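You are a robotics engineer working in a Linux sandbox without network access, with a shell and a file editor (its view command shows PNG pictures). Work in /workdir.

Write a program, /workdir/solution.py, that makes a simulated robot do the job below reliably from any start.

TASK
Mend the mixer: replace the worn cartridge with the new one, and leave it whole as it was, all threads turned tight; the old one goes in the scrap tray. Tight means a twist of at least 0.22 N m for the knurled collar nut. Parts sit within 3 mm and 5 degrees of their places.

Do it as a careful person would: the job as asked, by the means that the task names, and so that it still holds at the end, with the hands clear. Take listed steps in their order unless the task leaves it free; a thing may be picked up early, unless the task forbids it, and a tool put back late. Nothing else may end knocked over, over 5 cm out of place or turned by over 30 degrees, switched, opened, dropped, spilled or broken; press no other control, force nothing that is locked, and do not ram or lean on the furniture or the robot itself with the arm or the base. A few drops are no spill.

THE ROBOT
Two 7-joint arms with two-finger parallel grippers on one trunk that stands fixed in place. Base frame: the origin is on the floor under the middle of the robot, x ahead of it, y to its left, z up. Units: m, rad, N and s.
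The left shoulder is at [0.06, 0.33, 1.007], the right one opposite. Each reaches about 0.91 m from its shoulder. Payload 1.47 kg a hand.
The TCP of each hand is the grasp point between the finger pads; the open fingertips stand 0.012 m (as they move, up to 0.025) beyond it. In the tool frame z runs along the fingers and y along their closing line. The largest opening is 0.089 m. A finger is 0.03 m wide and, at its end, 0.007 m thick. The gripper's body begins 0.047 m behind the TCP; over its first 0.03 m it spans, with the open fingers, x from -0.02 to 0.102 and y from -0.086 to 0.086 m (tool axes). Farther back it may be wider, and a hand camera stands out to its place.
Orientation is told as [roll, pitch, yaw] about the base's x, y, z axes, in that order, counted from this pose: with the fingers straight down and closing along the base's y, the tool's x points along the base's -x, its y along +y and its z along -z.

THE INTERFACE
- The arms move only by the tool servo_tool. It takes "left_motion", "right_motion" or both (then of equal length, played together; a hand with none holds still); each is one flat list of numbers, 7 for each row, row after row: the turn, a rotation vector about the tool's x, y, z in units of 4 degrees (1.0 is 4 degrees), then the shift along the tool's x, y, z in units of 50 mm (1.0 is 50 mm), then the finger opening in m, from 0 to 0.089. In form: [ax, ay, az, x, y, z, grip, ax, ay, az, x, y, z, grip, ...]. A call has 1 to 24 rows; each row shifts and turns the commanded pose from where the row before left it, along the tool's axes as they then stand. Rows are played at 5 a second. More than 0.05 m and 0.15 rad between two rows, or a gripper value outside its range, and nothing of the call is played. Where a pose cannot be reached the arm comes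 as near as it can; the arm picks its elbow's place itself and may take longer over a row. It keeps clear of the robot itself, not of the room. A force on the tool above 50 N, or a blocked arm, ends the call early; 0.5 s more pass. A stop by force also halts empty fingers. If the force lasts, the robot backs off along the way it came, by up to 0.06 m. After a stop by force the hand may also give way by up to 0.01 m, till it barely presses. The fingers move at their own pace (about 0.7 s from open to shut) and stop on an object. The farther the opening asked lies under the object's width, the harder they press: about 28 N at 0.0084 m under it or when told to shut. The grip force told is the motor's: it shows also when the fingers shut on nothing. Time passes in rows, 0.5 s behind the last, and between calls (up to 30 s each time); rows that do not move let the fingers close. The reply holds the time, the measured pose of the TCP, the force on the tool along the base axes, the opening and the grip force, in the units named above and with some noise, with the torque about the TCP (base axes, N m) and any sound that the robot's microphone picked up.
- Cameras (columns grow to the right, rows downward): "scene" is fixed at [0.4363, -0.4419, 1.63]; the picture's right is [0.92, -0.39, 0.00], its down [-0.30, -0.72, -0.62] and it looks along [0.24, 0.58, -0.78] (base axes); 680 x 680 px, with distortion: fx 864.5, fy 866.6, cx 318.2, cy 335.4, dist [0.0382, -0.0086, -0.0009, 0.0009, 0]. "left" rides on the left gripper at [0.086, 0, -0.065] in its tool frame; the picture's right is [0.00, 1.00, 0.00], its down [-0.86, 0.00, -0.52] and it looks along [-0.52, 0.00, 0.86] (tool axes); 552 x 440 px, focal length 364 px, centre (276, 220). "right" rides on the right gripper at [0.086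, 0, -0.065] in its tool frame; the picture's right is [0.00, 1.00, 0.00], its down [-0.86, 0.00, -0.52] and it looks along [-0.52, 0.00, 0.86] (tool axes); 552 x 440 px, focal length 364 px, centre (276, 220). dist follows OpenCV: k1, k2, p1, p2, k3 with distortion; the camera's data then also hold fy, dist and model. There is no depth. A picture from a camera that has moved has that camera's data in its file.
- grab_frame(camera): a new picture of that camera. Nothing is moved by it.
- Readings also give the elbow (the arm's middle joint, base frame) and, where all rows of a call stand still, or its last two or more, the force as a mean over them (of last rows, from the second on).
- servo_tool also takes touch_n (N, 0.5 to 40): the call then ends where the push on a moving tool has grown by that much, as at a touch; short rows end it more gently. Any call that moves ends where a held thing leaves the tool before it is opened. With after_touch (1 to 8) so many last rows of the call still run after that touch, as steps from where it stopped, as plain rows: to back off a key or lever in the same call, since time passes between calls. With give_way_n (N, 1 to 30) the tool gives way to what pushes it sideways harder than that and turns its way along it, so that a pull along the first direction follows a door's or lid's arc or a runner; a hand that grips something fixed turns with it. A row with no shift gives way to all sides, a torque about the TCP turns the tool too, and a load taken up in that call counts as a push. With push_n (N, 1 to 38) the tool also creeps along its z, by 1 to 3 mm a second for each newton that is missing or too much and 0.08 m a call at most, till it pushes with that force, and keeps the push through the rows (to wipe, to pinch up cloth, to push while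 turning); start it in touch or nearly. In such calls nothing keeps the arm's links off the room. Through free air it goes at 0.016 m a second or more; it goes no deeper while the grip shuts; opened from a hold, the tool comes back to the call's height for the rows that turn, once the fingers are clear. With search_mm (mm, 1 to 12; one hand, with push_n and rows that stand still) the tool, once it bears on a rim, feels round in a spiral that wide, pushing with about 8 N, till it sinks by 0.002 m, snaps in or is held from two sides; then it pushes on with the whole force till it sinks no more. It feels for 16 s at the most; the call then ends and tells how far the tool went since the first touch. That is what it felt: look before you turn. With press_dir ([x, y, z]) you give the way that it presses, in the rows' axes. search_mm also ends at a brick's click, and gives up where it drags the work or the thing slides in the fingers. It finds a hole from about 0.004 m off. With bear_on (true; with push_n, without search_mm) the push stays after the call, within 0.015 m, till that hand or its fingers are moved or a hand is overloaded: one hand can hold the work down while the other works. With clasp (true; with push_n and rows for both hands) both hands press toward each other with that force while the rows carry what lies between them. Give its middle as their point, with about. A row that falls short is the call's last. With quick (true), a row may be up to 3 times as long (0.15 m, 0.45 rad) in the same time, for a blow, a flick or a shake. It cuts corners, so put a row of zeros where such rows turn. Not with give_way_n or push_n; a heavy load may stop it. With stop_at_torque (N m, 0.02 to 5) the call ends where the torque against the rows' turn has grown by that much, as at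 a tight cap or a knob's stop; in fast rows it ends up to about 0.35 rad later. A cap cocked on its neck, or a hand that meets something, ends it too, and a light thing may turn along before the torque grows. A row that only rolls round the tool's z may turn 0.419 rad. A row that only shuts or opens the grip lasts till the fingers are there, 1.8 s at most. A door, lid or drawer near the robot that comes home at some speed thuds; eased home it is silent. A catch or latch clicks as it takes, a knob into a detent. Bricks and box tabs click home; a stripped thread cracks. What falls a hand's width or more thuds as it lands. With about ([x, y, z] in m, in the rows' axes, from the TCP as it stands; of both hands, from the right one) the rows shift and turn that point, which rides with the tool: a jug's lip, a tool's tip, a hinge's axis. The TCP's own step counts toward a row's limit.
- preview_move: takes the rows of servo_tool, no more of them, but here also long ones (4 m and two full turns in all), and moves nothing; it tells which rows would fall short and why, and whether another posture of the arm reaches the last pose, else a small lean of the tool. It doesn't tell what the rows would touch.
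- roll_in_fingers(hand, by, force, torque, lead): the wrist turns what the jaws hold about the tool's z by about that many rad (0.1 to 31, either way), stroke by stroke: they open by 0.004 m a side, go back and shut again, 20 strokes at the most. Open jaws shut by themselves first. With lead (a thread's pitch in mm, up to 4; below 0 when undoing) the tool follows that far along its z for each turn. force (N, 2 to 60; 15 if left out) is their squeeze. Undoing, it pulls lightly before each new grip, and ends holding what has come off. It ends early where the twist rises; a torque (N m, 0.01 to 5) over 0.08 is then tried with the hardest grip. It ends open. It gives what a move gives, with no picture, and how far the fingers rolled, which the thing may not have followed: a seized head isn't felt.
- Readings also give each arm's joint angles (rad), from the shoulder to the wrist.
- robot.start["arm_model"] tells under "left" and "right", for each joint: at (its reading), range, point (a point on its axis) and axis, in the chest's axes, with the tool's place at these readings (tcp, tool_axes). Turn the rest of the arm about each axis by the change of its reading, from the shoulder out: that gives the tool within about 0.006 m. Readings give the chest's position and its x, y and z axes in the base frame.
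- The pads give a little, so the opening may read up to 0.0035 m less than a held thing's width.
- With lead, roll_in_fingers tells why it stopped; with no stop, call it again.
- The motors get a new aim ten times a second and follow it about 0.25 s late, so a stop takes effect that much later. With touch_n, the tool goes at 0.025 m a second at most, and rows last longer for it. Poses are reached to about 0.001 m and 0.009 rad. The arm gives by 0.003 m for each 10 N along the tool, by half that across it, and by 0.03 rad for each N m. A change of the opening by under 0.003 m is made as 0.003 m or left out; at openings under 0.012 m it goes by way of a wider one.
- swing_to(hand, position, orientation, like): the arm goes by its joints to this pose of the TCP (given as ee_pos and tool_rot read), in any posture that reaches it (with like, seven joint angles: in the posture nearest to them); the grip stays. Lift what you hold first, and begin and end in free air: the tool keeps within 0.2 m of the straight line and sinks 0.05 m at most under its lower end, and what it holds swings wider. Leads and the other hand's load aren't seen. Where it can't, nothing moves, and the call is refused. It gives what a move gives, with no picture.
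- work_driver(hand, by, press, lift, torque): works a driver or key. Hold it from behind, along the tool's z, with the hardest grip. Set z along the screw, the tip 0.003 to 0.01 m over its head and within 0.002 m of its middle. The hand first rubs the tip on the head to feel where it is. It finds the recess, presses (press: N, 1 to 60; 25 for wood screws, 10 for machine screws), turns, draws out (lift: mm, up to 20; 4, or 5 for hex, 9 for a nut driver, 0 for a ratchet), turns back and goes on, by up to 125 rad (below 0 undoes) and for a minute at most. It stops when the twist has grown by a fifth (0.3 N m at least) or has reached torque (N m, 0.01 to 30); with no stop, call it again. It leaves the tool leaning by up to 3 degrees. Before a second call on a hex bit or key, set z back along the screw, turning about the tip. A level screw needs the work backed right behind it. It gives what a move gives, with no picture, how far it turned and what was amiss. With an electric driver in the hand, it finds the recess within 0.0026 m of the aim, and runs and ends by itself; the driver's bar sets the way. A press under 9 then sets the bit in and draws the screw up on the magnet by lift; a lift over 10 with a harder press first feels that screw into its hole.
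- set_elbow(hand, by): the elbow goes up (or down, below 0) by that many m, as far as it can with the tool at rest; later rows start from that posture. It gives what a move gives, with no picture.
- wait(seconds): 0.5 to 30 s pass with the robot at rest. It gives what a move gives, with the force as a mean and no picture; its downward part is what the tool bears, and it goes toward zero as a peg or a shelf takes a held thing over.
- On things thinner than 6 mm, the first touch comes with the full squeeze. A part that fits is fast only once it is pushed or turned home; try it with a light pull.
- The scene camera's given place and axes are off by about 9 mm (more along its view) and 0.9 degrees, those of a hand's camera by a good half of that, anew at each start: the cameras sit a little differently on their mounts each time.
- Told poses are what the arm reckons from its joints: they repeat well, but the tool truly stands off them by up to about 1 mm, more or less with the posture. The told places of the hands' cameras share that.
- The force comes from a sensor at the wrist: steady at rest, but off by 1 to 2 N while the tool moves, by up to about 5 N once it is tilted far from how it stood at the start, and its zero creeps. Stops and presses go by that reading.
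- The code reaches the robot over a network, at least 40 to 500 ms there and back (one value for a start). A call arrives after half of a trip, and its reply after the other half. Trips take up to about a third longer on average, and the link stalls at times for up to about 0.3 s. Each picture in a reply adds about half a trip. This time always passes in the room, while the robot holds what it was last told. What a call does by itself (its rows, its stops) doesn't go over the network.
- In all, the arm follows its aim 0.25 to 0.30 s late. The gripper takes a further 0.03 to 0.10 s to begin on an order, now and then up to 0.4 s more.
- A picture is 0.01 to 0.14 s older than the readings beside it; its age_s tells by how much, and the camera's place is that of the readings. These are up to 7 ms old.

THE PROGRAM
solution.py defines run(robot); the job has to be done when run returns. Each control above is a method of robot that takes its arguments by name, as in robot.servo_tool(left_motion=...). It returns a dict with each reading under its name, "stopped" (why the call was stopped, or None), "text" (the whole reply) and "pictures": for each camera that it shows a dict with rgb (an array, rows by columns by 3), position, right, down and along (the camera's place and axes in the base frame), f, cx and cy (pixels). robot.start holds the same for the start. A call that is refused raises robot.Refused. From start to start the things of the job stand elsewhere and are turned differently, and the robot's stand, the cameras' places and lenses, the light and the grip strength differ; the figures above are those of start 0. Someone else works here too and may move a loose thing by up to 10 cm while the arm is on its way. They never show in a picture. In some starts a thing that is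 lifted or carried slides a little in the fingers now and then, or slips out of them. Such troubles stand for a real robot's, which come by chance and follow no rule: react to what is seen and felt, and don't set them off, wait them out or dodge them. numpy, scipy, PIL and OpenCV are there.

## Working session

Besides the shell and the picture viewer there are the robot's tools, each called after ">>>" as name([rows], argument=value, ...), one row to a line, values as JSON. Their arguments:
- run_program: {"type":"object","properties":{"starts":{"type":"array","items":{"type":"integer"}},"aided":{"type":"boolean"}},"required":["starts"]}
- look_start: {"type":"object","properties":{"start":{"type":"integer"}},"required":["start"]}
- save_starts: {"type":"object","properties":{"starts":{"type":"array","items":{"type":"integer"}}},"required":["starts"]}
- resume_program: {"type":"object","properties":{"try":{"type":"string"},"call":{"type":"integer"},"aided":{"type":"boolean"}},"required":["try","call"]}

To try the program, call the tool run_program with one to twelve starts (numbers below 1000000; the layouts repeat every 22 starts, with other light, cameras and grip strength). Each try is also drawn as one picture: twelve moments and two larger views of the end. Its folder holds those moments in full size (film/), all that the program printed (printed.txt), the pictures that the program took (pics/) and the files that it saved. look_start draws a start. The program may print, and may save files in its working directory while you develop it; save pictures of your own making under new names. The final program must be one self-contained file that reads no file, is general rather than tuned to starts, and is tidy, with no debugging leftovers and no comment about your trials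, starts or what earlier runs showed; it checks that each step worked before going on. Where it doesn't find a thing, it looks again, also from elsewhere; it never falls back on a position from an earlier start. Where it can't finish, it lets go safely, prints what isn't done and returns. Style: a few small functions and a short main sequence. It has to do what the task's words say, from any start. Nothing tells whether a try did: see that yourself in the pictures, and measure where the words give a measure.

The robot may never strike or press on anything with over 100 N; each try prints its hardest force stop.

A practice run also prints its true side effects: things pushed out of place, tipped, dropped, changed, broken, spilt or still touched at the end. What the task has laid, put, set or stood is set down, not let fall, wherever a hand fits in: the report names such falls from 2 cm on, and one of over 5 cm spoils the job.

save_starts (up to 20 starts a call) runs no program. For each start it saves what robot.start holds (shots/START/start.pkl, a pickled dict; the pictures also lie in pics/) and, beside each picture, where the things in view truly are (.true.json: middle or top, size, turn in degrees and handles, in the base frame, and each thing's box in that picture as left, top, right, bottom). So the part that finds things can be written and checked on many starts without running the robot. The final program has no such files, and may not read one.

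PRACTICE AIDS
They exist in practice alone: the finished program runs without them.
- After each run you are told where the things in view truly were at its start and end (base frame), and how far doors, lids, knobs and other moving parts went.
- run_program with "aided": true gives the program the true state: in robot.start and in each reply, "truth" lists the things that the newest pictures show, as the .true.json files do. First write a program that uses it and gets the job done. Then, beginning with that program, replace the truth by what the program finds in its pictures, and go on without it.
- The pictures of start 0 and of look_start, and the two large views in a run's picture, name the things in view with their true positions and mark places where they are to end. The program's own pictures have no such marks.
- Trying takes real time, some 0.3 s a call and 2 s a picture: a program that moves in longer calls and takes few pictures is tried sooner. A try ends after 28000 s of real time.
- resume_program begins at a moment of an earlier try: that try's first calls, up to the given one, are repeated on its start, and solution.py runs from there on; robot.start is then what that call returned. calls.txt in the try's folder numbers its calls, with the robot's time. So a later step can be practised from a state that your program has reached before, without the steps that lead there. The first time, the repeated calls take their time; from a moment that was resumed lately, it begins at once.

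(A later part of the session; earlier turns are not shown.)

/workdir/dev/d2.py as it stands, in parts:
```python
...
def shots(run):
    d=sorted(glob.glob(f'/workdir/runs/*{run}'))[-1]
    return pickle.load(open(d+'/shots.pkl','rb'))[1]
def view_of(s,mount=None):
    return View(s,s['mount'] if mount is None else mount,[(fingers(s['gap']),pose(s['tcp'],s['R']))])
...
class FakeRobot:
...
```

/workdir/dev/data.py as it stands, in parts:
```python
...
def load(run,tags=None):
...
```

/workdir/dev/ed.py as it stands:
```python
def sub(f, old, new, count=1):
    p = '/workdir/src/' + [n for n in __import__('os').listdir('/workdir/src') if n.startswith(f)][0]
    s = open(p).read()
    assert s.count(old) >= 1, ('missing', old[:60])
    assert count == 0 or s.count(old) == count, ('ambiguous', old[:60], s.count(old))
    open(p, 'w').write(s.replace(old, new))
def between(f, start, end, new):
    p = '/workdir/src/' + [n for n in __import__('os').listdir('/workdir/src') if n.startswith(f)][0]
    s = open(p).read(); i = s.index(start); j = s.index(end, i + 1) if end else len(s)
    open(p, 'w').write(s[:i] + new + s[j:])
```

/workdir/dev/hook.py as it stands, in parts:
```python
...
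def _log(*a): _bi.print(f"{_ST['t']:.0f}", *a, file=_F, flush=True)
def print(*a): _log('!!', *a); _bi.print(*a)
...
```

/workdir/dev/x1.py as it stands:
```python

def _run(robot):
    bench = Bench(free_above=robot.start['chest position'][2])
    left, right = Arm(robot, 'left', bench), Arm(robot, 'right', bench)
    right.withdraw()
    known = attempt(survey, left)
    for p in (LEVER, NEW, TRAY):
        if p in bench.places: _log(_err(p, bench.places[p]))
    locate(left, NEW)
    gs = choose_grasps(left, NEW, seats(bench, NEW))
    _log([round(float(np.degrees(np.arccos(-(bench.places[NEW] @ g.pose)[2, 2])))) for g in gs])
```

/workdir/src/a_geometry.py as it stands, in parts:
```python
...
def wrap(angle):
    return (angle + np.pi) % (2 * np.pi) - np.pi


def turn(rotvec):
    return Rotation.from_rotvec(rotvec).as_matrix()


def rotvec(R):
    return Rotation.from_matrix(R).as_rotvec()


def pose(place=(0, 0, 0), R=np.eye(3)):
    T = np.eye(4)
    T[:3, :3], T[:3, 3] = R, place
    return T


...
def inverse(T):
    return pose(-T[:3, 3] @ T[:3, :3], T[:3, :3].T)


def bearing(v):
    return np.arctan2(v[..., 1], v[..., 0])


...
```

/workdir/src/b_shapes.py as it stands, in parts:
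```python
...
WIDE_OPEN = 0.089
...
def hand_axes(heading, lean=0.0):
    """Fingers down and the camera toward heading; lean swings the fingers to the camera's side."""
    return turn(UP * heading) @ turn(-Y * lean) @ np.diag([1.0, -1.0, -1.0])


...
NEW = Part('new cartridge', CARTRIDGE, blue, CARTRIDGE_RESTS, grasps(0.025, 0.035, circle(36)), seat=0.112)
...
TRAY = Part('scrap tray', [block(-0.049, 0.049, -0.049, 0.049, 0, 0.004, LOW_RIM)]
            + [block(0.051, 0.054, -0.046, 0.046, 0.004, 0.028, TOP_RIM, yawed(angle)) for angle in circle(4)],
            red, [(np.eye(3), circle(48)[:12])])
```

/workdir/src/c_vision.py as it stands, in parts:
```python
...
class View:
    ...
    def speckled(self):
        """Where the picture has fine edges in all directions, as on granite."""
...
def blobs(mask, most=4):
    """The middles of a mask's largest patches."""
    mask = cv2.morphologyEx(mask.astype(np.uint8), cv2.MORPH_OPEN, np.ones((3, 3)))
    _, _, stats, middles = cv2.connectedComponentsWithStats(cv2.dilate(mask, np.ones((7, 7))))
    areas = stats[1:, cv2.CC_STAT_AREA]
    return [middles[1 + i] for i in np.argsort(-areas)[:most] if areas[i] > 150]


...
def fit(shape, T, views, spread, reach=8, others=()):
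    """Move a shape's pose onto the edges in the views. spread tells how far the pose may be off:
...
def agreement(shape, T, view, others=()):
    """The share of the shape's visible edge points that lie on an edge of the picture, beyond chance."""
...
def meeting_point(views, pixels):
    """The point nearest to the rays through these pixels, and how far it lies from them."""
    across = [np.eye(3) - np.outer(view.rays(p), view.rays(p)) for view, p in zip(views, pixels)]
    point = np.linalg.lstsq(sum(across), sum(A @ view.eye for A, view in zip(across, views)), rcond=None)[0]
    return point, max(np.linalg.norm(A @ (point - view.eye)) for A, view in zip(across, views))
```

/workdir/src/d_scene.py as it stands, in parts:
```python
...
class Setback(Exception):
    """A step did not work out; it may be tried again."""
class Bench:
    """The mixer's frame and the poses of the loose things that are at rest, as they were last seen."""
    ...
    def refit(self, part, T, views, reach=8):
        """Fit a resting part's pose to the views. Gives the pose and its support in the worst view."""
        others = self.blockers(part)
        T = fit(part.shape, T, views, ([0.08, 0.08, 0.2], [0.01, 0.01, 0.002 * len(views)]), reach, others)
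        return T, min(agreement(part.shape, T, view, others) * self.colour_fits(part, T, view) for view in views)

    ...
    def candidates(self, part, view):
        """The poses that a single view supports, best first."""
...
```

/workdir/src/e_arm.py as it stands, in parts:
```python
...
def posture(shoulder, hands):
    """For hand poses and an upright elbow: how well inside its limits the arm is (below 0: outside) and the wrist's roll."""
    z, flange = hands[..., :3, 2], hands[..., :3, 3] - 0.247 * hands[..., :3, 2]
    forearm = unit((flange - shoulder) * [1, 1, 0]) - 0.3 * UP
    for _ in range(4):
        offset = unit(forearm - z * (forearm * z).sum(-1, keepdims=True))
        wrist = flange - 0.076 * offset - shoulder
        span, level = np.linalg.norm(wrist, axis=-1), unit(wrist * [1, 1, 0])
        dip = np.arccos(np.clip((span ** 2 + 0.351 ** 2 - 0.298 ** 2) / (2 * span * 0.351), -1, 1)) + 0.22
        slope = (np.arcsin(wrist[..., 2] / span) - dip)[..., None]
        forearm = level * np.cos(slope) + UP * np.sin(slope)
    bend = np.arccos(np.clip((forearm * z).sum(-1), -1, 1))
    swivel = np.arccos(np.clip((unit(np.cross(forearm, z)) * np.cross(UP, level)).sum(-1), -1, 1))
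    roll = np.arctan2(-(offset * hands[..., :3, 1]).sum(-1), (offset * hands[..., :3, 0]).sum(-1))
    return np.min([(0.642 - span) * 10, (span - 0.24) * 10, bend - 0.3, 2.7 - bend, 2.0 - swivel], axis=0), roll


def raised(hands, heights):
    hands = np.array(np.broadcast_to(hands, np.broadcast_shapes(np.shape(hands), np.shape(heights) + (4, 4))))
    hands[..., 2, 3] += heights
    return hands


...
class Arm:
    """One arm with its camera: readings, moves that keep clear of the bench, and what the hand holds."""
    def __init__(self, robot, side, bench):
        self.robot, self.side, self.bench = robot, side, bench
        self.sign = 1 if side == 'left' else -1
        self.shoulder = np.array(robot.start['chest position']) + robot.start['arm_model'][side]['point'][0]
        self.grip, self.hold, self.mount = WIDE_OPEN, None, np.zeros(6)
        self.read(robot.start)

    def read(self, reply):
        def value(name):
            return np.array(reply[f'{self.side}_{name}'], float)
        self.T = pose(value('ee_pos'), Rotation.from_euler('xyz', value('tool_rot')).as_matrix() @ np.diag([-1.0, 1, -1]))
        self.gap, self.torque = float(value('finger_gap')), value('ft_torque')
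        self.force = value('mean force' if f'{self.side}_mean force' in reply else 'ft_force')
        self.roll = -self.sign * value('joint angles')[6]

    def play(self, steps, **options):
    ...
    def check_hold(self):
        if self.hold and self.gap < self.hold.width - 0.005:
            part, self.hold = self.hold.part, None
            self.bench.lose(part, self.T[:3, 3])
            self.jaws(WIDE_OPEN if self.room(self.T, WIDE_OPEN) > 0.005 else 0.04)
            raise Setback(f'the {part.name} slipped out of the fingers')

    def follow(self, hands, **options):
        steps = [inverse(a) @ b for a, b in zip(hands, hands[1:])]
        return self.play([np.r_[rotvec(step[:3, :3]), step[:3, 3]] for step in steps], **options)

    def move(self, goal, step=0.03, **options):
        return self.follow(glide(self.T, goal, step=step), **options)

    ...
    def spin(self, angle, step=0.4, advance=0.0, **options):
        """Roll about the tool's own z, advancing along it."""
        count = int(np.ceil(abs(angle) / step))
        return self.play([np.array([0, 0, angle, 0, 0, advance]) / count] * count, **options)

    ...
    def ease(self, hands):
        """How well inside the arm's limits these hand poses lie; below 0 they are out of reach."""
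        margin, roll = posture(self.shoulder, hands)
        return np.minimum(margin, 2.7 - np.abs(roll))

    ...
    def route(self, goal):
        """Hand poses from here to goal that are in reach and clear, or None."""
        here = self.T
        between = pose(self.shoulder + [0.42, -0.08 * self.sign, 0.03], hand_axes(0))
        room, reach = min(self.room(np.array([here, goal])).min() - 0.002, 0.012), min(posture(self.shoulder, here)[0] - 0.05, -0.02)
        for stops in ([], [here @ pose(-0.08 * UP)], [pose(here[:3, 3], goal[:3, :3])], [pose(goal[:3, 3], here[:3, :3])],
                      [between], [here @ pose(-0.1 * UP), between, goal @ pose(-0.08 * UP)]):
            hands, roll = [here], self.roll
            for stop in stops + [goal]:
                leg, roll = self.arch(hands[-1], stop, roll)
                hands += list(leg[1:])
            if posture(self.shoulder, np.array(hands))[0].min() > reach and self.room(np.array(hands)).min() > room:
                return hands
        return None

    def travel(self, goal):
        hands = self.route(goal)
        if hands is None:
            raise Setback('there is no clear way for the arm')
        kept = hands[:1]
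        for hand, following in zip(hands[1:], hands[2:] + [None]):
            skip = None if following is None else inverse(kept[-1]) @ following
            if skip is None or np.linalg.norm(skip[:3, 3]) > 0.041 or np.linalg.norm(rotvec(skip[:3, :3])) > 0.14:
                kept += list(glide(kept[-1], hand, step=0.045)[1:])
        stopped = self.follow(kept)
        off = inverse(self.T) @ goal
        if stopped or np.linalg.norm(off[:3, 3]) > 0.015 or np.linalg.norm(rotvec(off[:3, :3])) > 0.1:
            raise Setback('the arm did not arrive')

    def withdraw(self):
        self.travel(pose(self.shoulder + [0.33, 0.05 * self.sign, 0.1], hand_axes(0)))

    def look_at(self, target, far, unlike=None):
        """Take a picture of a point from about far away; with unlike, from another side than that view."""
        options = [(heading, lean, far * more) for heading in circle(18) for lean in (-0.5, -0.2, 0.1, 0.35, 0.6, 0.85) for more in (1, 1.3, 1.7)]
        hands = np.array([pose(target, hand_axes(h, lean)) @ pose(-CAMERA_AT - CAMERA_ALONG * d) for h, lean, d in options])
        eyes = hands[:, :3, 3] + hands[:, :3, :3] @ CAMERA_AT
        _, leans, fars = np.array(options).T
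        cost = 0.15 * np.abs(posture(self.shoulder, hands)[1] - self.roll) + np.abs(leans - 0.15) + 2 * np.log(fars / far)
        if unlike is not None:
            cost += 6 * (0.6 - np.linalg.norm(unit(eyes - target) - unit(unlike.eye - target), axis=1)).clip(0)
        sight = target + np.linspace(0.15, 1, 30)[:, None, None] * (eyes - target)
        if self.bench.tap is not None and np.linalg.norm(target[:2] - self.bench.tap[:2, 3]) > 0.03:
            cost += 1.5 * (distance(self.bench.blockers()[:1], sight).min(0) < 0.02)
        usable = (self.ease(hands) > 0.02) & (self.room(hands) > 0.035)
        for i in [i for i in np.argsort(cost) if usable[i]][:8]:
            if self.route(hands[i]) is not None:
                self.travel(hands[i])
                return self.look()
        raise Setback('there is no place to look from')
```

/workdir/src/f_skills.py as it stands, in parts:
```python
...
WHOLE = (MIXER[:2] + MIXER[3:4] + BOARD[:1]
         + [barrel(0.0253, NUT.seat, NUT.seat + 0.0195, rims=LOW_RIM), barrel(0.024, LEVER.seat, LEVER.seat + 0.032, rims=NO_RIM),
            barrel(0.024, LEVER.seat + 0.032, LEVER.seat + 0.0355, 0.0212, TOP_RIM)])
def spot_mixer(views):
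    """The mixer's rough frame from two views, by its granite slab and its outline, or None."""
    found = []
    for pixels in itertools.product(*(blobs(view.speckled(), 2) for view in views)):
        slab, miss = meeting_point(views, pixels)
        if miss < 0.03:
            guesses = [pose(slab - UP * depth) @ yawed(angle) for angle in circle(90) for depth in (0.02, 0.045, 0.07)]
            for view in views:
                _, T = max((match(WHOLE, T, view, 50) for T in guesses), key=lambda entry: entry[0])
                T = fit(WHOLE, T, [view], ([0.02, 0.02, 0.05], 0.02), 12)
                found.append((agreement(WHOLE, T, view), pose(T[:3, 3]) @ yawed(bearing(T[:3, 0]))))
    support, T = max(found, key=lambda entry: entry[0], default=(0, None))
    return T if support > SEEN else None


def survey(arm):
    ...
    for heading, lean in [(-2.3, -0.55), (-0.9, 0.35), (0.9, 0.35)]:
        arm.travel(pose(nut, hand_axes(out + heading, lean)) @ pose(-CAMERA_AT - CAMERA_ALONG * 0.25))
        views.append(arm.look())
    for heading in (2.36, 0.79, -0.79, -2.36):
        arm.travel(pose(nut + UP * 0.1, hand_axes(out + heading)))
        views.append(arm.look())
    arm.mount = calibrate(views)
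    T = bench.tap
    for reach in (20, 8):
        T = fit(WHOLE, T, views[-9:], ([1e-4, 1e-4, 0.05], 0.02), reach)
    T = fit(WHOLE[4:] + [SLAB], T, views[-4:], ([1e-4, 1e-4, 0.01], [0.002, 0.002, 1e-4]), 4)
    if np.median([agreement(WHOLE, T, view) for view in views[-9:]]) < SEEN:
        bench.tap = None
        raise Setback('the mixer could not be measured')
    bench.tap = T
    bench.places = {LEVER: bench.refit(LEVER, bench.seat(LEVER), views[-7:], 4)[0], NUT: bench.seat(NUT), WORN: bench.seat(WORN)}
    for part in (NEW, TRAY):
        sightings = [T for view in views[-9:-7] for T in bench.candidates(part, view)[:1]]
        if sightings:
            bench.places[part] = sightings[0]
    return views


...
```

```bash
cd /workdir; for s in 45 46 50; do dev/lg 019_start$s 330 | head -3; done;  for s in 47 48 49; do dev/lg 019_start$s 130; done
```

```text
46 !! the arm did not arrive; trying again
87 ~ left hand out of reach, approached as far as the arm can: row 4 (row 4: joint 1 at its end (1 is at the shoulder); short by 0.002 m and 0.122 rad) [3.054, -1.155, -1.6, 0.82, -1.258, 1.812, 2.3]
87 !! the arm did not arrive; trying again
42 ~ left hand out of reach, approached as far as the arm can: row 8 (row 8: joint 1 at its end (1 is at the shoulder); short by 0.002 m and 0.07 rad) [3.061, -1.093, -1.6, 0.918, -1.347, 1.792, 2.047]
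42 !! the arm did not arrive; trying again
73 !! there is no clear way for the arm; trying again
52 ~ left hand out of reach, approached as far as the arm can: row 5 (row 5: joint 1 at its end (1 is at the shoulder); short by 0.002 m and 0.122 rad) [3.053, -1.155, -1.611, 0.822, -1.248, 1.805, 2.196]
52 !! the arm did not arrive; trying again
95 ~ left hand out of reach, approached as far as the arm can: row 3 (row 3: joint 1 at its end (1 is at the shoulder); short by 0.002 m and 0.052 rad) [3.061, -1.155, -1.613, 0.806, -1.255, 1.812, 2.353]
56 survey[8] tap [0.6804 0.0697 0.7381] 0.1 mount [-6.8 -1.3 10.7 -0.4 -2.1 11. ] ['lever', 'collar nut', 'worn cartridge', 'new c
56 lever true [0.644, 0.07, 0.921] y-90 t0 err [ 0.8 -0.3 -1.6] y-90 t1
56 new ca true [0.572, 0.121, 0.777] y122 t0 err [ 0.6 -0.7 -1.4] y-49 t0
56 scrap true [0.755, -0.162, 0.766] y-90 t0 err [-13.2 42.9 -1.3] y-94 t4
66 locate[10] new ca true [0.572, 0.121, 0.777] y122 t0 err [ 0.5 -0.5 -0.5] y-59 t1 sup [0.58, 0.45] 
66 [22, 11, 11, 22, 22]
66 END cpu 7
60 survey[8] tap [0.6792 0.1204 0.7387] -0.1 mount [ 5.4 -5.8 -4.8 -3.4 -0.7 5. ] ['lever', 'collar nut', 'worn cartridge', 'new c
60 lever true [0.644, 0.12, 0.921] y-90 t0 err [-0.1 0.4 -1.6] y-90 t0
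60 new ca true [0.561, 0.371, 0.757] y94 t90 err [ 0.5 2.1 -1.4] y-60 t92
60 scrap true [0.755, -0.112, 0.766] y-90 t0 err [-0.5 0.5 -0.2] y-90 t2
75 locate[10] new ca true [0.561, 0.371, 0.757] y94 t90 err [-0.7 0.4 -0. ] y-238 t89 sup [0.3, 0.46] 
75 [10, 14, 15]
75 END cpu 10
57 survey[8] tap [0.6803 0.0693 0.7381] -0.2 mount [-0.5 -0.1 -0.6 1. -4.1 4.4] ['lever', 'collar nut', 'worn cartridge', 'new car
57 lever true [0.644, 0.07, 0.921] y-90 t0 err [ 0.8 -0.7 -1.6] y-90 t1
57 new ca true [0.57, 0.207, 0.777] y88 t0 err [ 0.8 -1.1 -1.5] y-13 t1
57 scrap true [0.755, -0.162, 0.766] y-90 t0 err [ 1.9 0.3 -1.6] y-90 t3
69 locate[10] new ca true [0.57, 0.207, 0.777] y88 t0 err [ 0.4 -0.8 -1.6] y-2 t0 sup [0.54, 0.57] 
69 [11, 11, 11, 11, 11]
69 END cpu 9
```

```bash
cd /workdir; python3 - <<'E'
exec(open('/workdir/dev/d2.py').read())
st=FakeRobot().start; m=st['arm_model']['left']
for k in m: print(k, np.round(m[k],3).tolist())
def fk(q):
    T=np.eye(4)
    for a,p,ax,at in zip(q,m['point'],m['axis'],m['at']):
        T=T@pose(p,turn(np.array(ax)*(a-at)))@pose(-np.array(p))
    return pose(st['chest position'])@T@pose(m['tcp'],np.array(m['tool_axes']).T)
sh=np.array([0.06,0.33,1.007])
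for q in ([0,0,0,1.5,0,1.6,0],[0,0.2,0,1.3,0,1.64,0],[0,0.3,0,1.3,0,1.54,0],[0,0.3,0,1.6,0,1.24,0],[0,0.6,0,1.3,0,1.24,0],[0,0.3,0,2.3,0,-0.3,0]):
    T=fk(q); z=T[:3,2]; print(q,T[:3,3]-sh,z,T[:3,0],posture(sh,T))
E
grep -n "" runs/019_start45/calls.txt | head -12 | cut -c1-150
```

```text
at [1.105, -0.635, -0.4, 1.89, -0.243, 1.842, -2.431]
range [[-3.054, 3.054], [-2.025, 2.059], [-3.054, 3.054], [-0.052, 3.159], [-3.054, 3.054], [-1.658, 3.107], [-3.054, 3.054]]
point [[0.06, 0.33, 0.0], [0.06, 0.33, 0.0], [-0.018, 0.485, 0.236], [0.018, 0.46, 0.265], [0.265, 0.271, 0.428], [0.265, 0.271, 0.428], [0.322, 0.222, 0.331]]
axis [[0.0, 0.0, -1.0], [0.893, 0.449, 0.0], [0.266, -0.53, -0.805], [0.682, 0.694, -0.231], [-0.73, 0.629, -0.266], [0.652, 0.758, 0.001], [0.0, -0.002, 1.0]]
1:1 5.6 s servo_tool
2:2 6.8 s servo_tool
3:3 9.0 s servo_tool
4:4 10.1 s servo_tool
5:5 10.5 s grab_frame
6:6 16.5 s servo_tool
7:7 17.6 s servo_tool
8:8 18.0 s grab_frame
9:9 27.2 s servo_tool
10:10 28.3 s servo_tool
11:11 28.6 s grab_frame
12:12 33.5 s servo_toolTraceback (most recent call last):
  File "<stdin>", line 3, in <module>
    return _wrapfunc(a, 'round', decimals=decimals, out=out)
    return _wrapit(obj, method, *args, **kwds)
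    result = getattr(arr, method)(*args, **kwds)
numpy._core._exceptions._UFuncOutputCastingError: Cannot cast ufunc 'multiply' output from dtype('float64') to dtype('bool') with casting rule 'same_kind'
```

```bash
cd /workdir; cat >> dev/d2.py <<'E'
def fk(q,side='left',_st=[]):
    if not _st: _st.append(FakeRobot().start)
    st=_st[0]; m=st['arm_model'][side]; T=np.eye(4)
    for a,p,ax,at in zip(q,m['point'],m['axis'],m['at']):
        T=T@pose(p,turn(np.array(ax)*(a-at)))@pose(-np.array(p))
    return pose(st['chest position'])@T@pose(m['tcp'],np.array(m['tool_axes']).T)
E
python3 - <<'E'
exec(open('/workdir/dev/d2.py').read())
sh=np.array([0.06,0.33,1.007]); np.set_printoptions(precision=3)
for q in ([0,0,0,1.5,0,1.64,0],[0,0.2,0,1.3,0,1.64,0],[0,0.3,0,1.3,0,1.54,0],[0,0.3,0,1.6,0,1.24,0],[0,0.6,0,1.3,0,1.24,0],[0,0.3,0,2.3,0,-0.3,0],[0,0.9,0,0.6,0,1.64,0]):
    T=fk(q); z=T[:3,2]; print(q,T[:3,3]-sh,z,np.round(posture(sh,T),2))
for side in ('left','right'): print(fk([0,0.3,0,1.3,0,1.54,0.5],side)[:3,0])
import glob
for d in sorted(glob.glob('/workdir/shots/*/start.pkl'))[:22:3]:
    s=pickle.load(open(d,'rb')); print(s['chest position'],s['left_joint angles'][:4],s['right_joint angles'][:4])
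E
```

```text
[0, 0, 0, 1.5, 0, 1.64, 0] [0.465 0.    0.148] [ 0.002  0.    -1.   ] [ 0.88 -0.  ]
[0, 0.2, 0, 1.3, 0, 1.64, 0] [0.522 0.    0.132] [ 0.002  0.    -1.   ] [ 0.57 -0.  ]
[0, 0.3, 0, 1.3, 0, 1.54, 0] [0.558 0.    0.085] [ 0.002  0.    -1.   ] [ 0.57 -0.  ]
[0, 0.3, 0, 1.6, 0, 1.24, 0] [ 0.562  0.    -0.02 ] [ 0.002  0.    -1.   ] [ 0.94 -0.  ]
[0, 0.6, 0, 1.3, 0, 1.24, 0] [ 0.635  0.    -0.072] [ 0.002  0.    -1.   ] [ 0.57 -0.  ]
[0, 0.3, 0, 2.3, 0, -0.3, 0] [ 0.615 -0.    -0.097] [ 0.746 -0.    -0.666] [-0.17  3.14]
[0, 0.9, 0, 0.6, 0, 1.64, 0] [ 0.675  0.    -0.004] [ 0.002 -0.    -1.   ] [-0.04 -0.  ]
[0.878 0.48  0.001]
[ 0.878 -0.479  0.002]
[0.0001, 0.0001, 1.0069] [1.105, -0.635, -0.4, 1.89] [1.018, -0.353, -0.339, 1.826]
[0.0, 0.0001, 1.007] [1.307, -0.578, -0.546, 2.007] [0.972, -0.335, -0.3, 1.939]
[0.0, 0.0002, 1.007] [1.48, -0.707, -0.791, 2.005] [1.014, -0.38, -0.344, 2.028]
[0.0, -0.0, 1.0068] [1.311, -0.518, -0.527, 1.789] [1.019, -0.354, -0.34, 1.855]
[-0.0001, -0.0001, 1.007] [1.531, -0.668, -0.777, 1.847] [0.962, -0.34, -0.293, 1.993]
[-0.0, -0.0002, 1.0071] [0.934, -0.504, -0.311, 2.065] [1.061, -0.382, -0.374, 1.815]
[0.0, -0.0, 1.0069] [0.929, -0.492, -0.304, 2.028] [0.852, -0.269, -0.185, 1.84]
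[-0.0, 0.0001, 1.0073] [1.494, -0.784, -0.74, 1.946] [0.604, -0.161, 0.07, 1.7]
```

```bash
cd /workdir; python3 - <<'E'
exec(open('/workdir/dev/ed.py').read())
sub('e','''    return np.min([(0.642 - span) * 10, (span - 0.24) * 10, bend - 0.3, 2.7 - bend, 2.0 - swivel], axis=0), roll
''','''    pitch = slope[..., 0] + dip + np.arccos(np.clip((span ** 2 + 0.298 ** 2 - 0.351 ** 2) / (2 * span * 0.298), -1, 1))
    own_side = flange[..., 1] * np.sign(shoulder[1]) + abs(shoulder[1])
    return np.min([(0.642 - span) * 10, (span - 0.24) * 10, 1.27 - pitch, bend - 0.3, 2.7 - bend, 2.0 - swivel, own_side * 10], axis=0), roll
''')
sub('e','''        self.roll = -self.sign * value('joint angles')[6]
''','''        self.joints = value('joint angles')
        self.roll = -self.sign * self.joints[6]
''')
sub('e','''        self.grip, self.hold, self.mount = WIDE_OPEN, None, np.zeros(6)
''','''        self.home = pose(self.shoulder + [0.52, 0.2 * self.sign, 0.07], hand_axes(0))
        self.grip, self.hold, self.mount = WIDE_OPEN, None, np.zeros(6)
''')
sub('e',"between = pose(self.shoulder + [0.42, -0.08 * self.sign, 0.03], hand_axes(0))","between = pose(self.shoulder + [0.54, -0.08 * self.sign, 0.03], hand_axes(0))")
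between('e',"        stopped = self.follow(kept)","    def look_at",'''        stopped = self.follow(kept)
        off = inverse(self.T) @ goal
        if stopped or np.linalg.norm(off[:3, 3]) > 0.015 or np.linalg.norm(rotvec(off[:3, :3])) > 0.1:
            self.unfold()
            raise Setback('the arm did not arrive')
        if abs(self.joints[2]) > 0.35:
            self.read(self.robot.set_elbow(hand=self.side, by=0.2))
            self.check_hold()

    def unfold(self):
        """Rise clear of the bench and swing to the waiting pose, with the elbow upright."""
        self.move(raised(self.T, max(self.home[2, 3] - self.T[2, 3], 0)))
        self.read(self.robot.swing_to(hand=self.side, position=self.home[:3, 3].tolist(), orientation=[0, 0, np.pi],
                                      like=[-0.35, 0.3, 0, 1.3, 0, 1.55, -0.35]))
        self.check_hold()

    def withdraw(self):
        if self.route(self.home) is None:
            self.unfold()
        else:
            self.travel(self.home)

''')
sub('g',"    right.withdraw()\n    known","    right.unfold()\n    left.unfold()\n    known")
E
sed -i 's/    right.withdraw()/    right.unfold(); left.unfold()/' dev/x1.py
cat >> dev/hook.py <<'E'
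_travel = Arm.travel
def _travel2(self, goal):
    q = self.joints; _travel(self, goal)
    if _VERBOSE: _log('   q', self.side[0], self.joints.round(2), 'ease', round(float(posture(self.shoulder, self.T)[0]), 2))
Arm.travel = _travel2
_VERBOSE = False
E
echo "_VERBOSE = True" >> dev/x1.py
python3 - <<'E'
exec(open('/workdir/dev/d2.py').read())
sh=np.array([0.06,0.33,1.007])
for q in ([0,0,0,1.5,0,1.64,0],[0,0.2,0,1.3,0,1.64,0],[0,0.1,0,2.0,0,1.04,0],[0,0.3,0,1.3,0,1.54,0],[-0.35, 0.3, 0, 1.3, 0, 1.55, -0.35]): print(np.round(posture(sh,fk(q)),2),fk(q)[:3,3]-sh,fk(q)[:3,0])
ims=[]
for run in ['018_start45','018_start44']+[f'019_start{i}' for i in range(45,51)]:
    S=shots(run); t=time.time(); views=[view_of(s) for s in S[:2]]; T=spot_mixer(views)
    print(run,None if T is None else (T[:3,3],round(bearing(T[:3,0]),2),round(agreement(WHOLE,T,views[0]),2),round(agreement(WHOLE,T,views[1]),2)),round(time.time()-t,1), [np.round(np.r_[meeting_point(views,px)],3) for px in itertools.product(*(blobs(v.speckled(),2) for v in views))][:2])
E
```

```text
[-0.12 -0.  ] [0.4652 0.     0.1478] [1.     0.0001 0.0017]
[ 0.08 -0.  ] [0.5224 0.     0.1316] [1.     0.0001 0.0017]
[-0.02 -0.  ] [ 0.4928  0.     -0.0664] [1.     0.     0.0017]
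[ 0.18 -0.  ] [0.5579 0.     0.0852] [1.     0.0001 0.0017]
[0.18 0.35] [0.5218 0.1905 0.0844] [ 1.      0.0001 -0.0078]
018_start45 None 2.0 [array([0.687, 0.07 , 0.729, 0.004]), array([0.678, 0.069, 0.937, 0.121])]
018_start44 (array([0.6768, 0.1137, 0.7444]), np.float64(-0.01), np.float64(0.02), np.float64(0.36)) 1.9 [array([0.681, 0.114, 0.739, 0.001]), array([0.688, 0.145, 0.837, 0.035])]
019_start45 (array([0.6819, 0.0698, 0.7434]), np.float64(-0.0), np.float64(0.36), np.float64(0.17)) 3.2 [array([0.689, 0.079, 0.75 , 0.008]), array([0.652, 0.044, 0.858, 0.029])]
019_start46 (array([0.6789, 0.06  , 0.7475]), np.float64(-0.01), np.float64(0.25), np.float64(-0.02)) 2.8 [array([0.688, 0.07 , 0.751, 0.009]), array([0.686, 0.02 , 0.966, 0.097])]
019_start47 (array([0.6807, 0.0698, 0.7495]), np.float64(-0.01), np.float64(0.29), np.float64(0.15)) 1.6 [array([0.686, 0.078, 0.761, 0.006]), array([0.649, 0.043, 0.87 , 0.03 ])]
019_start48 (array([0.6819, 0.1191, 0.7437]), np.float64(0.0), np.float64(0.1), np.float64(0.22)) 2.8 [array([0.682, 0.12 , 0.74 , 0.001]), array([0.58 , 0.107, 0.976, 0.014])]
019_start49 (array([0.6836, 0.0689, 0.7432]), np.float64(-0.0), np.float64(0.46), np.float64(0.01)) 3.6 [array([0.687, 0.078, 0.759, 0.007]), array([0.651, 0.043, 0.866, 0.029])]
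019_start50 (array([0.6786, 0.0711, 0.7421]), np.float64(0.01), np.float64(0.34), np.float64(-0.01)) 4.3 [array([0.684, 0.071, 0.755, 0.002]), array([0.596, 0.045, 0.975, 0.027])]
```

```bash
cd /workdir; python3 - <<'E'
exec(open('/workdir/dev/ed.py').read())
sub('f',"for depth in (0.02, 0.045, 0.07)]","for depth in (-0.02, 0, 0.02, 0.045)]")
sub('f',"T = fit(WHOLE, T, [view], ([0.02, 0.02, 0.05], 0.02), 12)","for reach in (16, 8):\n                    T = fit(WHOLE, T, [view], ([0.02, 0.02, 0.05], 0.02), reach)")
sub('f',"for reach in (20, 8):","for reach in (30, 16, 8):")
E
python3 - <<'E'
exec(open('/workdir/dev/d2.py').read())
for run in ['018_start45','018_start44']+[f'019_start{i}' for i in range(45,51)]:
    S=shots(run); t=time.time(); views=[view_of(s) for s in S[:2]]; T=spot_mixer(views)
    print(run,None if T is None else (T[:3,3],'%.2f %.2f %.2f'%(bearing(T[:3,0]),agreement(WHOLE,T,views[0]),agreement(WHOLE,T,views[1]))),round(time.time()-t,1))
E
dev/build dev/x1.py
```

```text
018_start45 (array([0.6792, 0.0716, 0.7444]), '-0.01 0.42 0.20') 2.5
018_start44 (array([0.6743, 0.1208, 0.7438]), '-0.01 0.34 -0.01') 2.2
019_start45 (array([0.6819, 0.0699, 0.7434]), '-0.00 0.36 0.17') 4.2
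019_start46 (array([0.6789, 0.06  , 0.7476]), '-0.01 0.25 -0.03') 3.7
019_start47 (array([0.6807, 0.0698, 0.7495]), '-0.01 0.29 0.14') 2.3
019_start48 (array([0.6758, 0.1196, 0.743 ]), '0.00 0.32 0.15') 3.9
019_start49 (array([0.6836, 0.0689, 0.7433]), '-0.00 0.46 0.01') 4.2
019_start50 (array([0.6786, 0.0711, 0.7422]), '0.01 0.34 -0.02') 4.8
1455 solution.py
```

>>> run_program(starts=[45,50], aided=true)

```text
start 45: the program ran to its end; ended at 89 s after 40 calls; force stops 0; side effects: none; picture: runs/020_start45/film.png
truly, at the start (base frame, m): new cartridge middle [0.556, 0.276, 0.758], turned -93.0 degrees; knurled collar nut middle [0.68, 0.07, 0.884], turned -90.0 degrees; tap lever middle [0.644, 0.07, 0.921], turned -90.0 degrees; scrap tray inside top [0.755, -0.162, 0.756], turned -90.0 degrees
truly, at the end (base frame, m): new cartridge middle [0.556, 0.276, 0.758], turned -93.0 degrees; knurled collar nut middle [0.68, 0.07, 0.884], turned -90.0 degrees; tap lever middle [0.644, 0.07, 0.921], turned -90.0 degrees; mixer tap middle [0.68, 0.026, 0.819], turned -90.0 degrees; tap kit board middle [0.715, 0.07, 0.751], turned -90.0 degrees

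start 50: the program ran to its end; ended at 88 s after 40 calls; force stops 0; side effects: none; picture: runs/020_start50/film.png
truly, at the start (base frame, m): new cartridge middle [0.574, 0.312, 0.757], turned 79.0 degrees; knurled collar nut middle [0.68, 0.07, 0.884], turned -90.0 degrees; tap lever middle [0.644, 0.07, 0.921], turned -90.0 degrees; scrap tray inside top [0.755, -0.162, 0.756], turned -90.0 degrees
truly, at the end (base frame, m): new cartridge middle [0.574, 0.312, 0.757], turned 79.0 degrees; knurled collar nut middle [0.68, 0.07, 0.884], turned -90.0 degrees; tap lever middle [0.644, 0.07, 0.921], turned -90.0 degrees; scrap tray inside top [0.755, -0.162, 0.756], turned -90.0 degrees; mixer tap middle [0.68, 0.026, 0.819], turned -90.0 degrees; tap kit board middle [0.715, 0.07, 0.751], turned -90.0 degrees
```

```bash
cd /workdir; dev/lg 020_start45 130; dev/lg 020_start50 130 | grep -v " q "
```

```text
12 q l [ 0.08 0.4 0.29 1.18 0.01 1.25 -0.36] ease 0.27
20 q l [ 0.28 0.57 -0.14 0.84 -0.02 1.78 1.91] ease 0.08
36 ~ left hand out of reach, approached as far as the arm can: row 1 [0.361, 0.281, 0.379, 1.745, -0.728, 1.023, -1.62]
36 q l [ 0.36 0.28 0.38 1.74 -0.73 1.02 -1.62] ease 0.14
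43 q l [ 0.07 0.55 0.32 1.19 0.13 1.23 -0.99] ease 0.4
49 q l [ 0.58 0.52 -0.12 1.2 -0.26 1.23 1.06] ease 0.4
55 q l [ 0.49 0.84 -0.23 0.76 0.17 1.56 2.3 ] ease 0.04
60 q l [ 0.39 0.83 0. 0.76 -0. 1.55 0.79] ease 0.04
66 q l [ 0.3 0.84 0.23 0.77 -0.17 1.55 -0.73] ease 0.05
72 ~ left hand out of reach, approached as far as the arm can: row 1 [0.318, 0.827, 0.178, 0.778, -0.129, 1.541, -2.318]
72 q l [ 0.32 0.83 0.18 0.78 -0.13 1.54 -2.32] ease 0.05
74 survey[8] tap [0.6808 0.0711 0.7399] 0.1 mount [-5.5 -7.7 0.4 -1.9 0.9 3.6] ['lever', 'collar nut', 'worn cartridge', 'new cart
74 lever true [0.644, 0.07, 0.921] y-90 t0 err [ 1.3 1.2 -0.2] y-90 t1
74 new ca true [0.556, 0.276, 0.758] y-93 t90 err [ 1.1 2.1 -0.7] y17 t89
74 scrap true [0.755, -0.162, 0.766] y-90 t0 err [-79.9 12.5 -0.1] y-91 t4
81 q l [ 0.14 0.15 -0.01 1.98 0.11 0.99 -1.31] ease 0.03
87 q l [ 0.27 0.18 -0.17 2.09 -0.03 0.78 0.48] ease 0.06
88 locate[10] new ca true [0.556, 0.276, 0.758] y-93 t90 err [ 1.1 0.8 -0. ] y0 t89 sup [0.47, 0.53] 
88 []
88 END cpu 10
35 ~ left hand out of reach, approached as far as the arm can: row 1 [0.351, 0.291, 0.389, 1.735, -0.731, 1.028, -1.618]
72 ~ left hand out of reach, approached as far as the arm can: row 1 [0.33, 0.848, 0.147, 0.744, -0.106, 1.553, -2.323]
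74 survey[8] tap [0.6802 0.0694 0.7383] -0.1 mount [-0.8 7.9 -7.8 1.2 1.1 5. ] ['lever', 'collar nut', 'worn cartridge', 'new cart
74 lever true [0.644, 0.07, 0.921] y-90 t0 err [ 0.7 -0.5 -1.4] y-90 t1
74 new ca true [0.574, 0.312, 0.757] y79 t90 err [ 0.1 0.1 -1.2] y-236 t89
74 scrap true [0.755, -0.162, 0.766] y-90 t0 err [ 2.2 45.4 -1.7] y-91 t4
87 locate[10] new ca true [0.574, 0.312, 0.757] y79 t90 err [ 0.2 -0.9 -0.3] y-197 t89 sup [0.42, 0.51] 
87 [12]
87 END cpu 8
```

```bash
cd /workdir; cat > dev/x2.py <<'E'

def _run(robot):
    bench = Bench(free_above=0.8)
    left = Arm(robot, 'left', bench); left.unfold()
    p = np.array([0.56, 0.276, 0.86]); az = bearing(p - left.shoulder)
    for sg in (1, -1):
        left.travel(pose(p, hand_axes(az - sg * 1.0)))
        left.travel(pose(p, hand_axes(az - sg * 2.6)))
        for k in range(4):
            left.spin(sg * 0.2, step=0.1); _log(sg, round(wrap(az - bearing(left.T[:3, 0])), 2), left.joints.round(2), left.T[:3, 3])
        left.spin(-sg * 0.8); _log(left.joints.round(2))
E
dev/build dev/x2.py
```

```text
1454 solution.py
```

>>> run_program(starts=[45], aided=true)

```text
start 45: the program ran to its end; ended at 38 s after 18 calls; force stops 0; side effects: none; picture: runs/021_start45/film.png
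truly, at the start (base frame, m): new cartridge middle [0.556, 0.276, 0.758], turned -93.0 degrees; knurled collar nut middle [0.68, 0.07, 0.884], turned -90.0 degrees; tap lever middle [0.644, 0.07, 0.921], turned -90.0 degrees; scrap tray inside top [0.755, -0.162, 0.756], turned -90.0 degrees
truly, at the end (base frame, m): new cartridge middle [0.556, 0.276, 0.758], turned -93.0 degrees; knurled collar nut middle [0.68, 0.07, 0.884], turned -90.0 degrees; tap lever middle [0.644, 0.07, 0.921], turned -90.0 degrees; scrap tray inside top [0.755, -0.162, 0.756], turned -90.0 degrees; mixer tap middle [0.68, 0.026, 0.819], turned -90.0 degrees; tap kit board middle [0.715, 0.07, 0.751], turned -90.0 degrees; tap leaflet middle [0.961, 0.094, 0.873], turned -86.0 degrees
```

```bash
cd /workdir; dev/lg 021_start45 200
```

```text
13 ~ left hand out of reach, approached as far as the arm can: row 1 [-0.307, 0.262, 0.433, 2.066, -0.145, 0.838, -2.499]
14 1 2.8 [-0.33 0.26 0.46 2.07 -0.16 0.84 -2.69] [0.5597 0.2758 0.8605]
16 1 3.0 [-0.35 0.27 0.48 2.07 -0.16 0.84 -2.88] [0.5598 0.2761 0.8602]
17 1 -3.09 [-0.43 0.28 0.56 2.06 -0.2 0.84 -3.06] [0.56 0.2758 0.8603]
18 1 -2.89 [-0.86 0.44 1.04 2.05 -0.49 0.91 -3.05] [0.56 0.2761 0.8605]
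20 [-0.72 0.36 0.88 2.06 -0.37 0.87 -2.33]
32 -1 -2.8 [-0.02 0.24 0.13 2.07 -0.04 0.83 2.82] [0.5597 0.2763 0.8598]
34 -1 -3.0 [ 0.01 0.24 0.1 2.07 -0.03 0.83 3.02] [0.5597 0.2764 0.8597]
35 -1 3.08 [ 0.62 0.28 -0.54 2.06 0.19 0.85 3.06] [0.5599 0.2756 0.8607]
36 -1 2.89 [ 1.06 0.44 -1.03 2.05 0.48 0.92 3.06] [0.5598 0.2763 0.8601]
38 [ 0.92 0.36 -0.87 2.05 0.36 0.88 2.34]
38 END cpu 1
```

```bash
cd /workdir; python3 - <<'E'
exec(open('/workdir/dev/ed.py').read())
sub('e',"return np.minimum(margin, 2.7 - np.abs(roll))","return np.minimum(margin, (2.7 - np.abs(roll)).clip(0.01))")
sub('e',"if abs(self.joints[2]) > 0.35:","if abs(self.joints[2]) > 0.7:")
between('f',"    for part in (NEW, TRAY):\n        sightings","    return views",'''    for part in (NEW, TRAY):
        sightings = [bench.refit(part, T, [view]) for view in views[-9:-4] for T in bench.candidates(part, view)[:1]]
        if sightings:
            bench.places[part] = max(sightings, key=lambda entry: entry[1])[0]
''')
E
dev/build
```

```text
1443 solution.py
```

>>> run_program(starts=[44,45], aided=true)

```text
start 44: the program ran to its end; ended at 488 s after 239 calls; force stops 0; side effects: none; picture: runs/022_start44/film.png
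truly, at the start (base frame, m): new cartridge middle [0.575, 0.206, 0.777], turned -23.0 degrees; knurled collar nut middle [0.68, 0.12, 0.884], turned -90.0 degrees; tap lever middle [0.644, 0.12, 0.921], turned -90.0 degrees; scrap tray inside top [0.755, -0.112, 0.756], turned -90.0 degrees
truly, at the end (base frame, m): new cartridge middle [0.575, 0.206, 0.777], turned -23.0 degrees; knurled collar nut middle [0.725, 0.481, 0.752], turned -156.0 degrees; tap lever middle [0.588, 0.478, 0.762], turned -46.0 degrees; worn cartridge middle [0.68, 0.12, 0.889], turned -90.0 degrees; scrap tray inside top [0.755, -0.112, 0.756], turned -90.0 degrees; mixer tap middle [0.68, 0.077, 0.819], turned -90.0 degrees; tap kit board middle [0.715, 0.12, 0.751], turned -90.0 degrees; scrap tray middle [0.755, -0.112, 0.766], turned -90.0 degrees; tap leaflet middle [1.009, 0.139, 0.873], turned -83.0 degrees
the fingers closed to 48 mm instead of 35 mm; trying again
the fingers closed to 42 mm instead of 35 mm; trying again
the fingers closed to 42 mm instead of 35 mm; trying again
the fingers closed to 48 mm instead of 35 mm; trying again
the fingers closed to 44 mm instead of 35 mm; trying again
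the fingers closed to 48 mm instead of 35 mm; giving up
<run_path>.Setback: the fingers closed to 48 mm instead of 35 mm

start 45: the program ran to its end; ended at 2478 s after 1619 calls; force stops 0; side effects: none; picture: runs/022_start45/film.png
truly, at the start (base frame, m): new cartridge middle [0.556, 0.276, 0.758], turned -93.0 degrees; knurled collar nut middle [0.68, 0.07, 0.884], turned -90.0 degrees; tap lever middle [0.644, 0.07, 0.921], turned -90.0 degrees; scrap tray inside top [0.755, -0.162, 0.756], turned -90.0 degrees
truly, at the end (base frame, m): new cartridge middle [0.681, 0.071, 0.889], turned -89.0 degrees; knurled collar nut middle [0.68, 0.071, 0.885], turned 132.0 degrees; tap lever middle [0.59, 0.431, 0.762], turned -47.0 degrees; worn cartridge middle [0.747, -0.161, 0.792], turned -105.0 degrees; scrap tray inside top [0.755, -0.162, 0.756], turned -90.0 degrees; mixer tap middle [0.68, 0.027, 0.819], turned -90.0 degrees; tap kit board middle [0.715, 0.07, 0.751], turned -90.0 degrees; scrap tray middle [0.755, -0.162, 0.766], turned -90.0 degrees
the collar nut does not get tight; trying again
the collar nut does not get tight; trying again
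the collar nut does not get tight; trying again
the collar nut does not get tight; trying again
the collar nut does not get tight; trying again
the collar nut does not get tight; giving up
<run_path>.Setback: the collar nut does not get tight
```

```bash
cd /workdir; dev/lg 022_start44 150 | grep -v grip_nut | tail -n +8 | head -40; dev/lg 022_start45 150 | grep -v grip_nut | tail -n +8 | head -40
```

```text
254 inspect[12] collar true [0.725, 0.48, 0.793] y-155 t1 err [-0.6 -0.6 -1.2] y-75 t0 in hand [-0.7 -0.6 12.9] sup 0.66 
266 release[12] l p[0.7241 0.481 0.7975] lean1 roll-2.05/-2.22 g0.0659 
284 ~ right hand out of reach, approached as far as the arm can: row 1 [0.4, 0.541, 0.414, 1.403, -0.386, 1.112, -2.246]
311 locate[17] scrap true [0.755, -0.112, 0.766] y-90 t0 err [-0.8 -0.4 0.8] y-90 t2 sup [0.4, 0.39] 
332 !! the fingers closed to 48 mm instead of 35 mm; trying again
343 locate[19] scrap true [0.755, -0.112, 0.766] y-90 t0 err [-1. -0.4 0.9] y-90 t2 sup [0.35, 0.39] 
360 !! the fingers closed to 42 mm instead of 35 mm; trying again
372 locate[21] scrap true [0.755, -0.112, 0.766] y-90 t0 err [-1. -0.8 1. ] y-90 t2 sup [0.35, 0.43] 
390 !! the fingers closed to 42 mm instead of 35 mm; trying again
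401 locate[23] scrap true [0.755, -0.112, 0.766] y-90 t0 err [-0.9 -0.6 0.9] y-90 t2 sup [0.37, 0.41] 
424 !! the fingers closed to 48 mm instead of 35 mm; trying again
435 locate[25] scrap true [0.755, -0.112, 0.766] y-90 t0 err [-1. -0.3 0.6] y-90 t2 sup [0.36, 0.37] 
455 !! the fingers closed to 44 mm instead of 35 mm; trying again
465 locate[27] scrap true [0.755, -0.112, 0.766] y-90 t0 err [-1. -0.4 0.9] y-90 t2 sup [0.38, 0.41] 
487 !! the fingers closed to 48 mm instead of 35 mm; giving up
487 run:1433 run:1372 attempt:1357 scrap_worn:1300 take:1014 close_on:981 <run_path>.Setback: the fingers closed to 48 mm instead of 35 mm
487 END cpu 19
258 inspect[12] collar true [0.681, 0.071, 0.945] y-170 t0 err [-0.7 1.6 2.2] y-90 t0 in hand [ 1.4 0.2 12.1] sup 0.71 
264 inspect[13] collar true [0.724, 0.429, 0.792] y-155 t0 err [-0.1 1.2 2.4] y-75 t0 in hand [ 0.6 0.3 11.9] sup 0.65 
275 release[13] l p[0.7258 0.4302 0.8016] lean1 roll-2.05/-2.22 g0.0661 
292 ~ right hand out of reach, approached as far as the arm can: row 1 [0.532, 0.4, 0.129, 1.573, -0.197, 1.025, -2.405]
320 locate[18] scrap true [0.755, -0.162, 0.766] y-90 t0 err [ 1.8 -0.1 6.5] y-90 t6 sup [0.35, 0.23] 
342 take[18] r p[0.6782 0.0713 0.9798] lean23 roll0.58/0.74 g0.0092 
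343 inspect[19] worn c true [0.68, 0.071, 0.931] y-90 t1 err [10.1 -0.6 3.4] y-90 t1 in hand [-6.4 0.9 46.4] sup 0.25 
349 inspect[20] worn c true [0.749, -0.159, 0.838] y-105 t1 err [ 6.6 -1.4 3.3] y-105 t11 in hand [-9.6 -0.2 45. ] sup 0.30 
356 inspect[21] worn c true [0.75, -0.161, 0.824] y-106 t10 err [ 7.7 -2.2 -2.2] y-105 t1 in hand [-12. -0.3 52.1] sup 0.16 
366 release[21] r p[ 0.7215 -0.1547 0.8638] lean34 roll0.62/1.20 g0.0252 
377 locate[23] worn c true [0.747, -0.161, 0.792] y-105 t15 err [ 1.4 -0.2 -0.5] y72 t15 sup [0.48, 0.41] cpu3.2
396 locate[25] new ca true [0.556, 0.276, 0.758] y-93 t90 err [1.5 0.7 0.7] y1 t89 sup [0.54, 0.39] 
416 take[26] l p[0.5537 0.2758 0.7926] lean3 roll2.88/2.99 g0.0344 
417 inspect[27] new ca true [0.556, 0.276, 0.777] y-93 t90 err [-0.3 0.4 2.9] y-3 t90 in hand [-1.9 0.2 12.5] sup 0.45 
427 inspect[28] new ca true [0.682, 0.068, 0.943] y-1 t0 err [-0.1 3.7 0.9] y-180 t0 in hand [-1. -0.7 11.8] sup 0.52 
435 inspect[29] new ca true [0.68, 0.067, 0.919] y-1 t0 err [0.5 3.6 1.3] y-180 t0 in hand [-0.6 -1. 11.9] sup 0.55 
442 search 7s [0.0003, 0.0034, -0.02] : it sank and bears again, or is held from two sides
443 inspect[30] new ca true [0.68, 0.071, 0.899] y-1 t0 err [0.9 3.2 0.9] y-181 t1 in hand [-0.8 -1. 11.5] sup 0.55 
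447 release[30] l p[0.6699 0.1271 0.9007] lean90 roll2.45/2.47 g0.0511 
488 key_in[30] [[0.68, 0.071, 0.889], -88.0, 0] 
502 measure[32] [0.0004 0.045 ] new ca true [0.68, 0.071, 0.889] y-88 t0 err [1.3 0.9 0.8] y-87 t0 
515 locate[34] collar true [0.726, 0.43, 0.752] y-155 t0 err [-0. 1. 1.] y-75 t1 sup [0.59, 0.61] 
538 take[35] l p[0.7259 0.4305 0.7883] lean12 roll-2.18/-2.41 g0.0508 
540 inspect[36] collar true [0.726, 0.43, 0.772] y-155 t0 err [-0.5 1.3 2.2] y-75 t0 in hand [ 3.6 0.6 13.3] sup 0.68 
545 inspect[37] collar true [0.679, 0.069, 0.956] y160 t1 err [0.3 2. 2.6] y-120 t0 in hand [ 4.3 0.5 12.9] sup 0.69 
554 inspect[38] collar true [0.68, 0.07, 0.891] y160 t0 err [-0. 2.2 1.9] y-120 t1 in hand [ 4.6 0.1 13.2] sup 0.56 
557 release[38] l p[0.6776 0.077 0.9436] lean12 roll-2.10/-2.19 g0.0668 
707 tighten[38] False T[ 0.09 -0.03 0.01] [[0.68, 0.07, 0.885], 143.0, 0] 
729 tighten[38] False T[ 0.01 -0.05 -0.1 ] [[0.68, 0.07, 0.885], 132.0, 0] 
747 tighten[38] False T[ 0. -0.06 -0.03] [[0.68, 0.07, 0.885], 132.0, 0] 
766 tighten[38] False T[ 0.03 0. -0.04] [[0.68, 0.07, 0.885], 132.0, 0] 
788 tighten[38] False T[ 0. -0.01 0.06] [[0.68, 0.07, 0.885], 132.0, 0] 
808 tighten[38] False T[-0.01 -0.01 0.05] [[0.68, 0.07, 0.885], 132.0, 0] 
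831 tighten[38] False T[ 0.04 -0.06 0.04] [[0.68, 0.07, 0.885], 132.0, 0] 
850 tighten[38] False T[ 0.05 -0.02 0.05] [[0.68, 0.07, 0.885], 132.0, 0] 
869 tighten[38] False T[ 0.04 -0.01 0.04] [[0.68, 0.07, 0.885], 132.0, 0] 
872 !! the collar nut does not get tight; trying again
883 locate[40] collar true [0.68, 0.07, 0.885] y132 t0 err [0.9 1.5 0.8] y-90 t2 sup [0.67, 0.48] 
926 tighten[40] False T[ 0.01 -0.01 0.05] [[0.68, 0.07, 0.885], 132.0, 0] 
948 tighten[40] False T[-0.01 -0.02 -0.05] [[0.68, 0.07, 0.885], 132.0, 0] 
```

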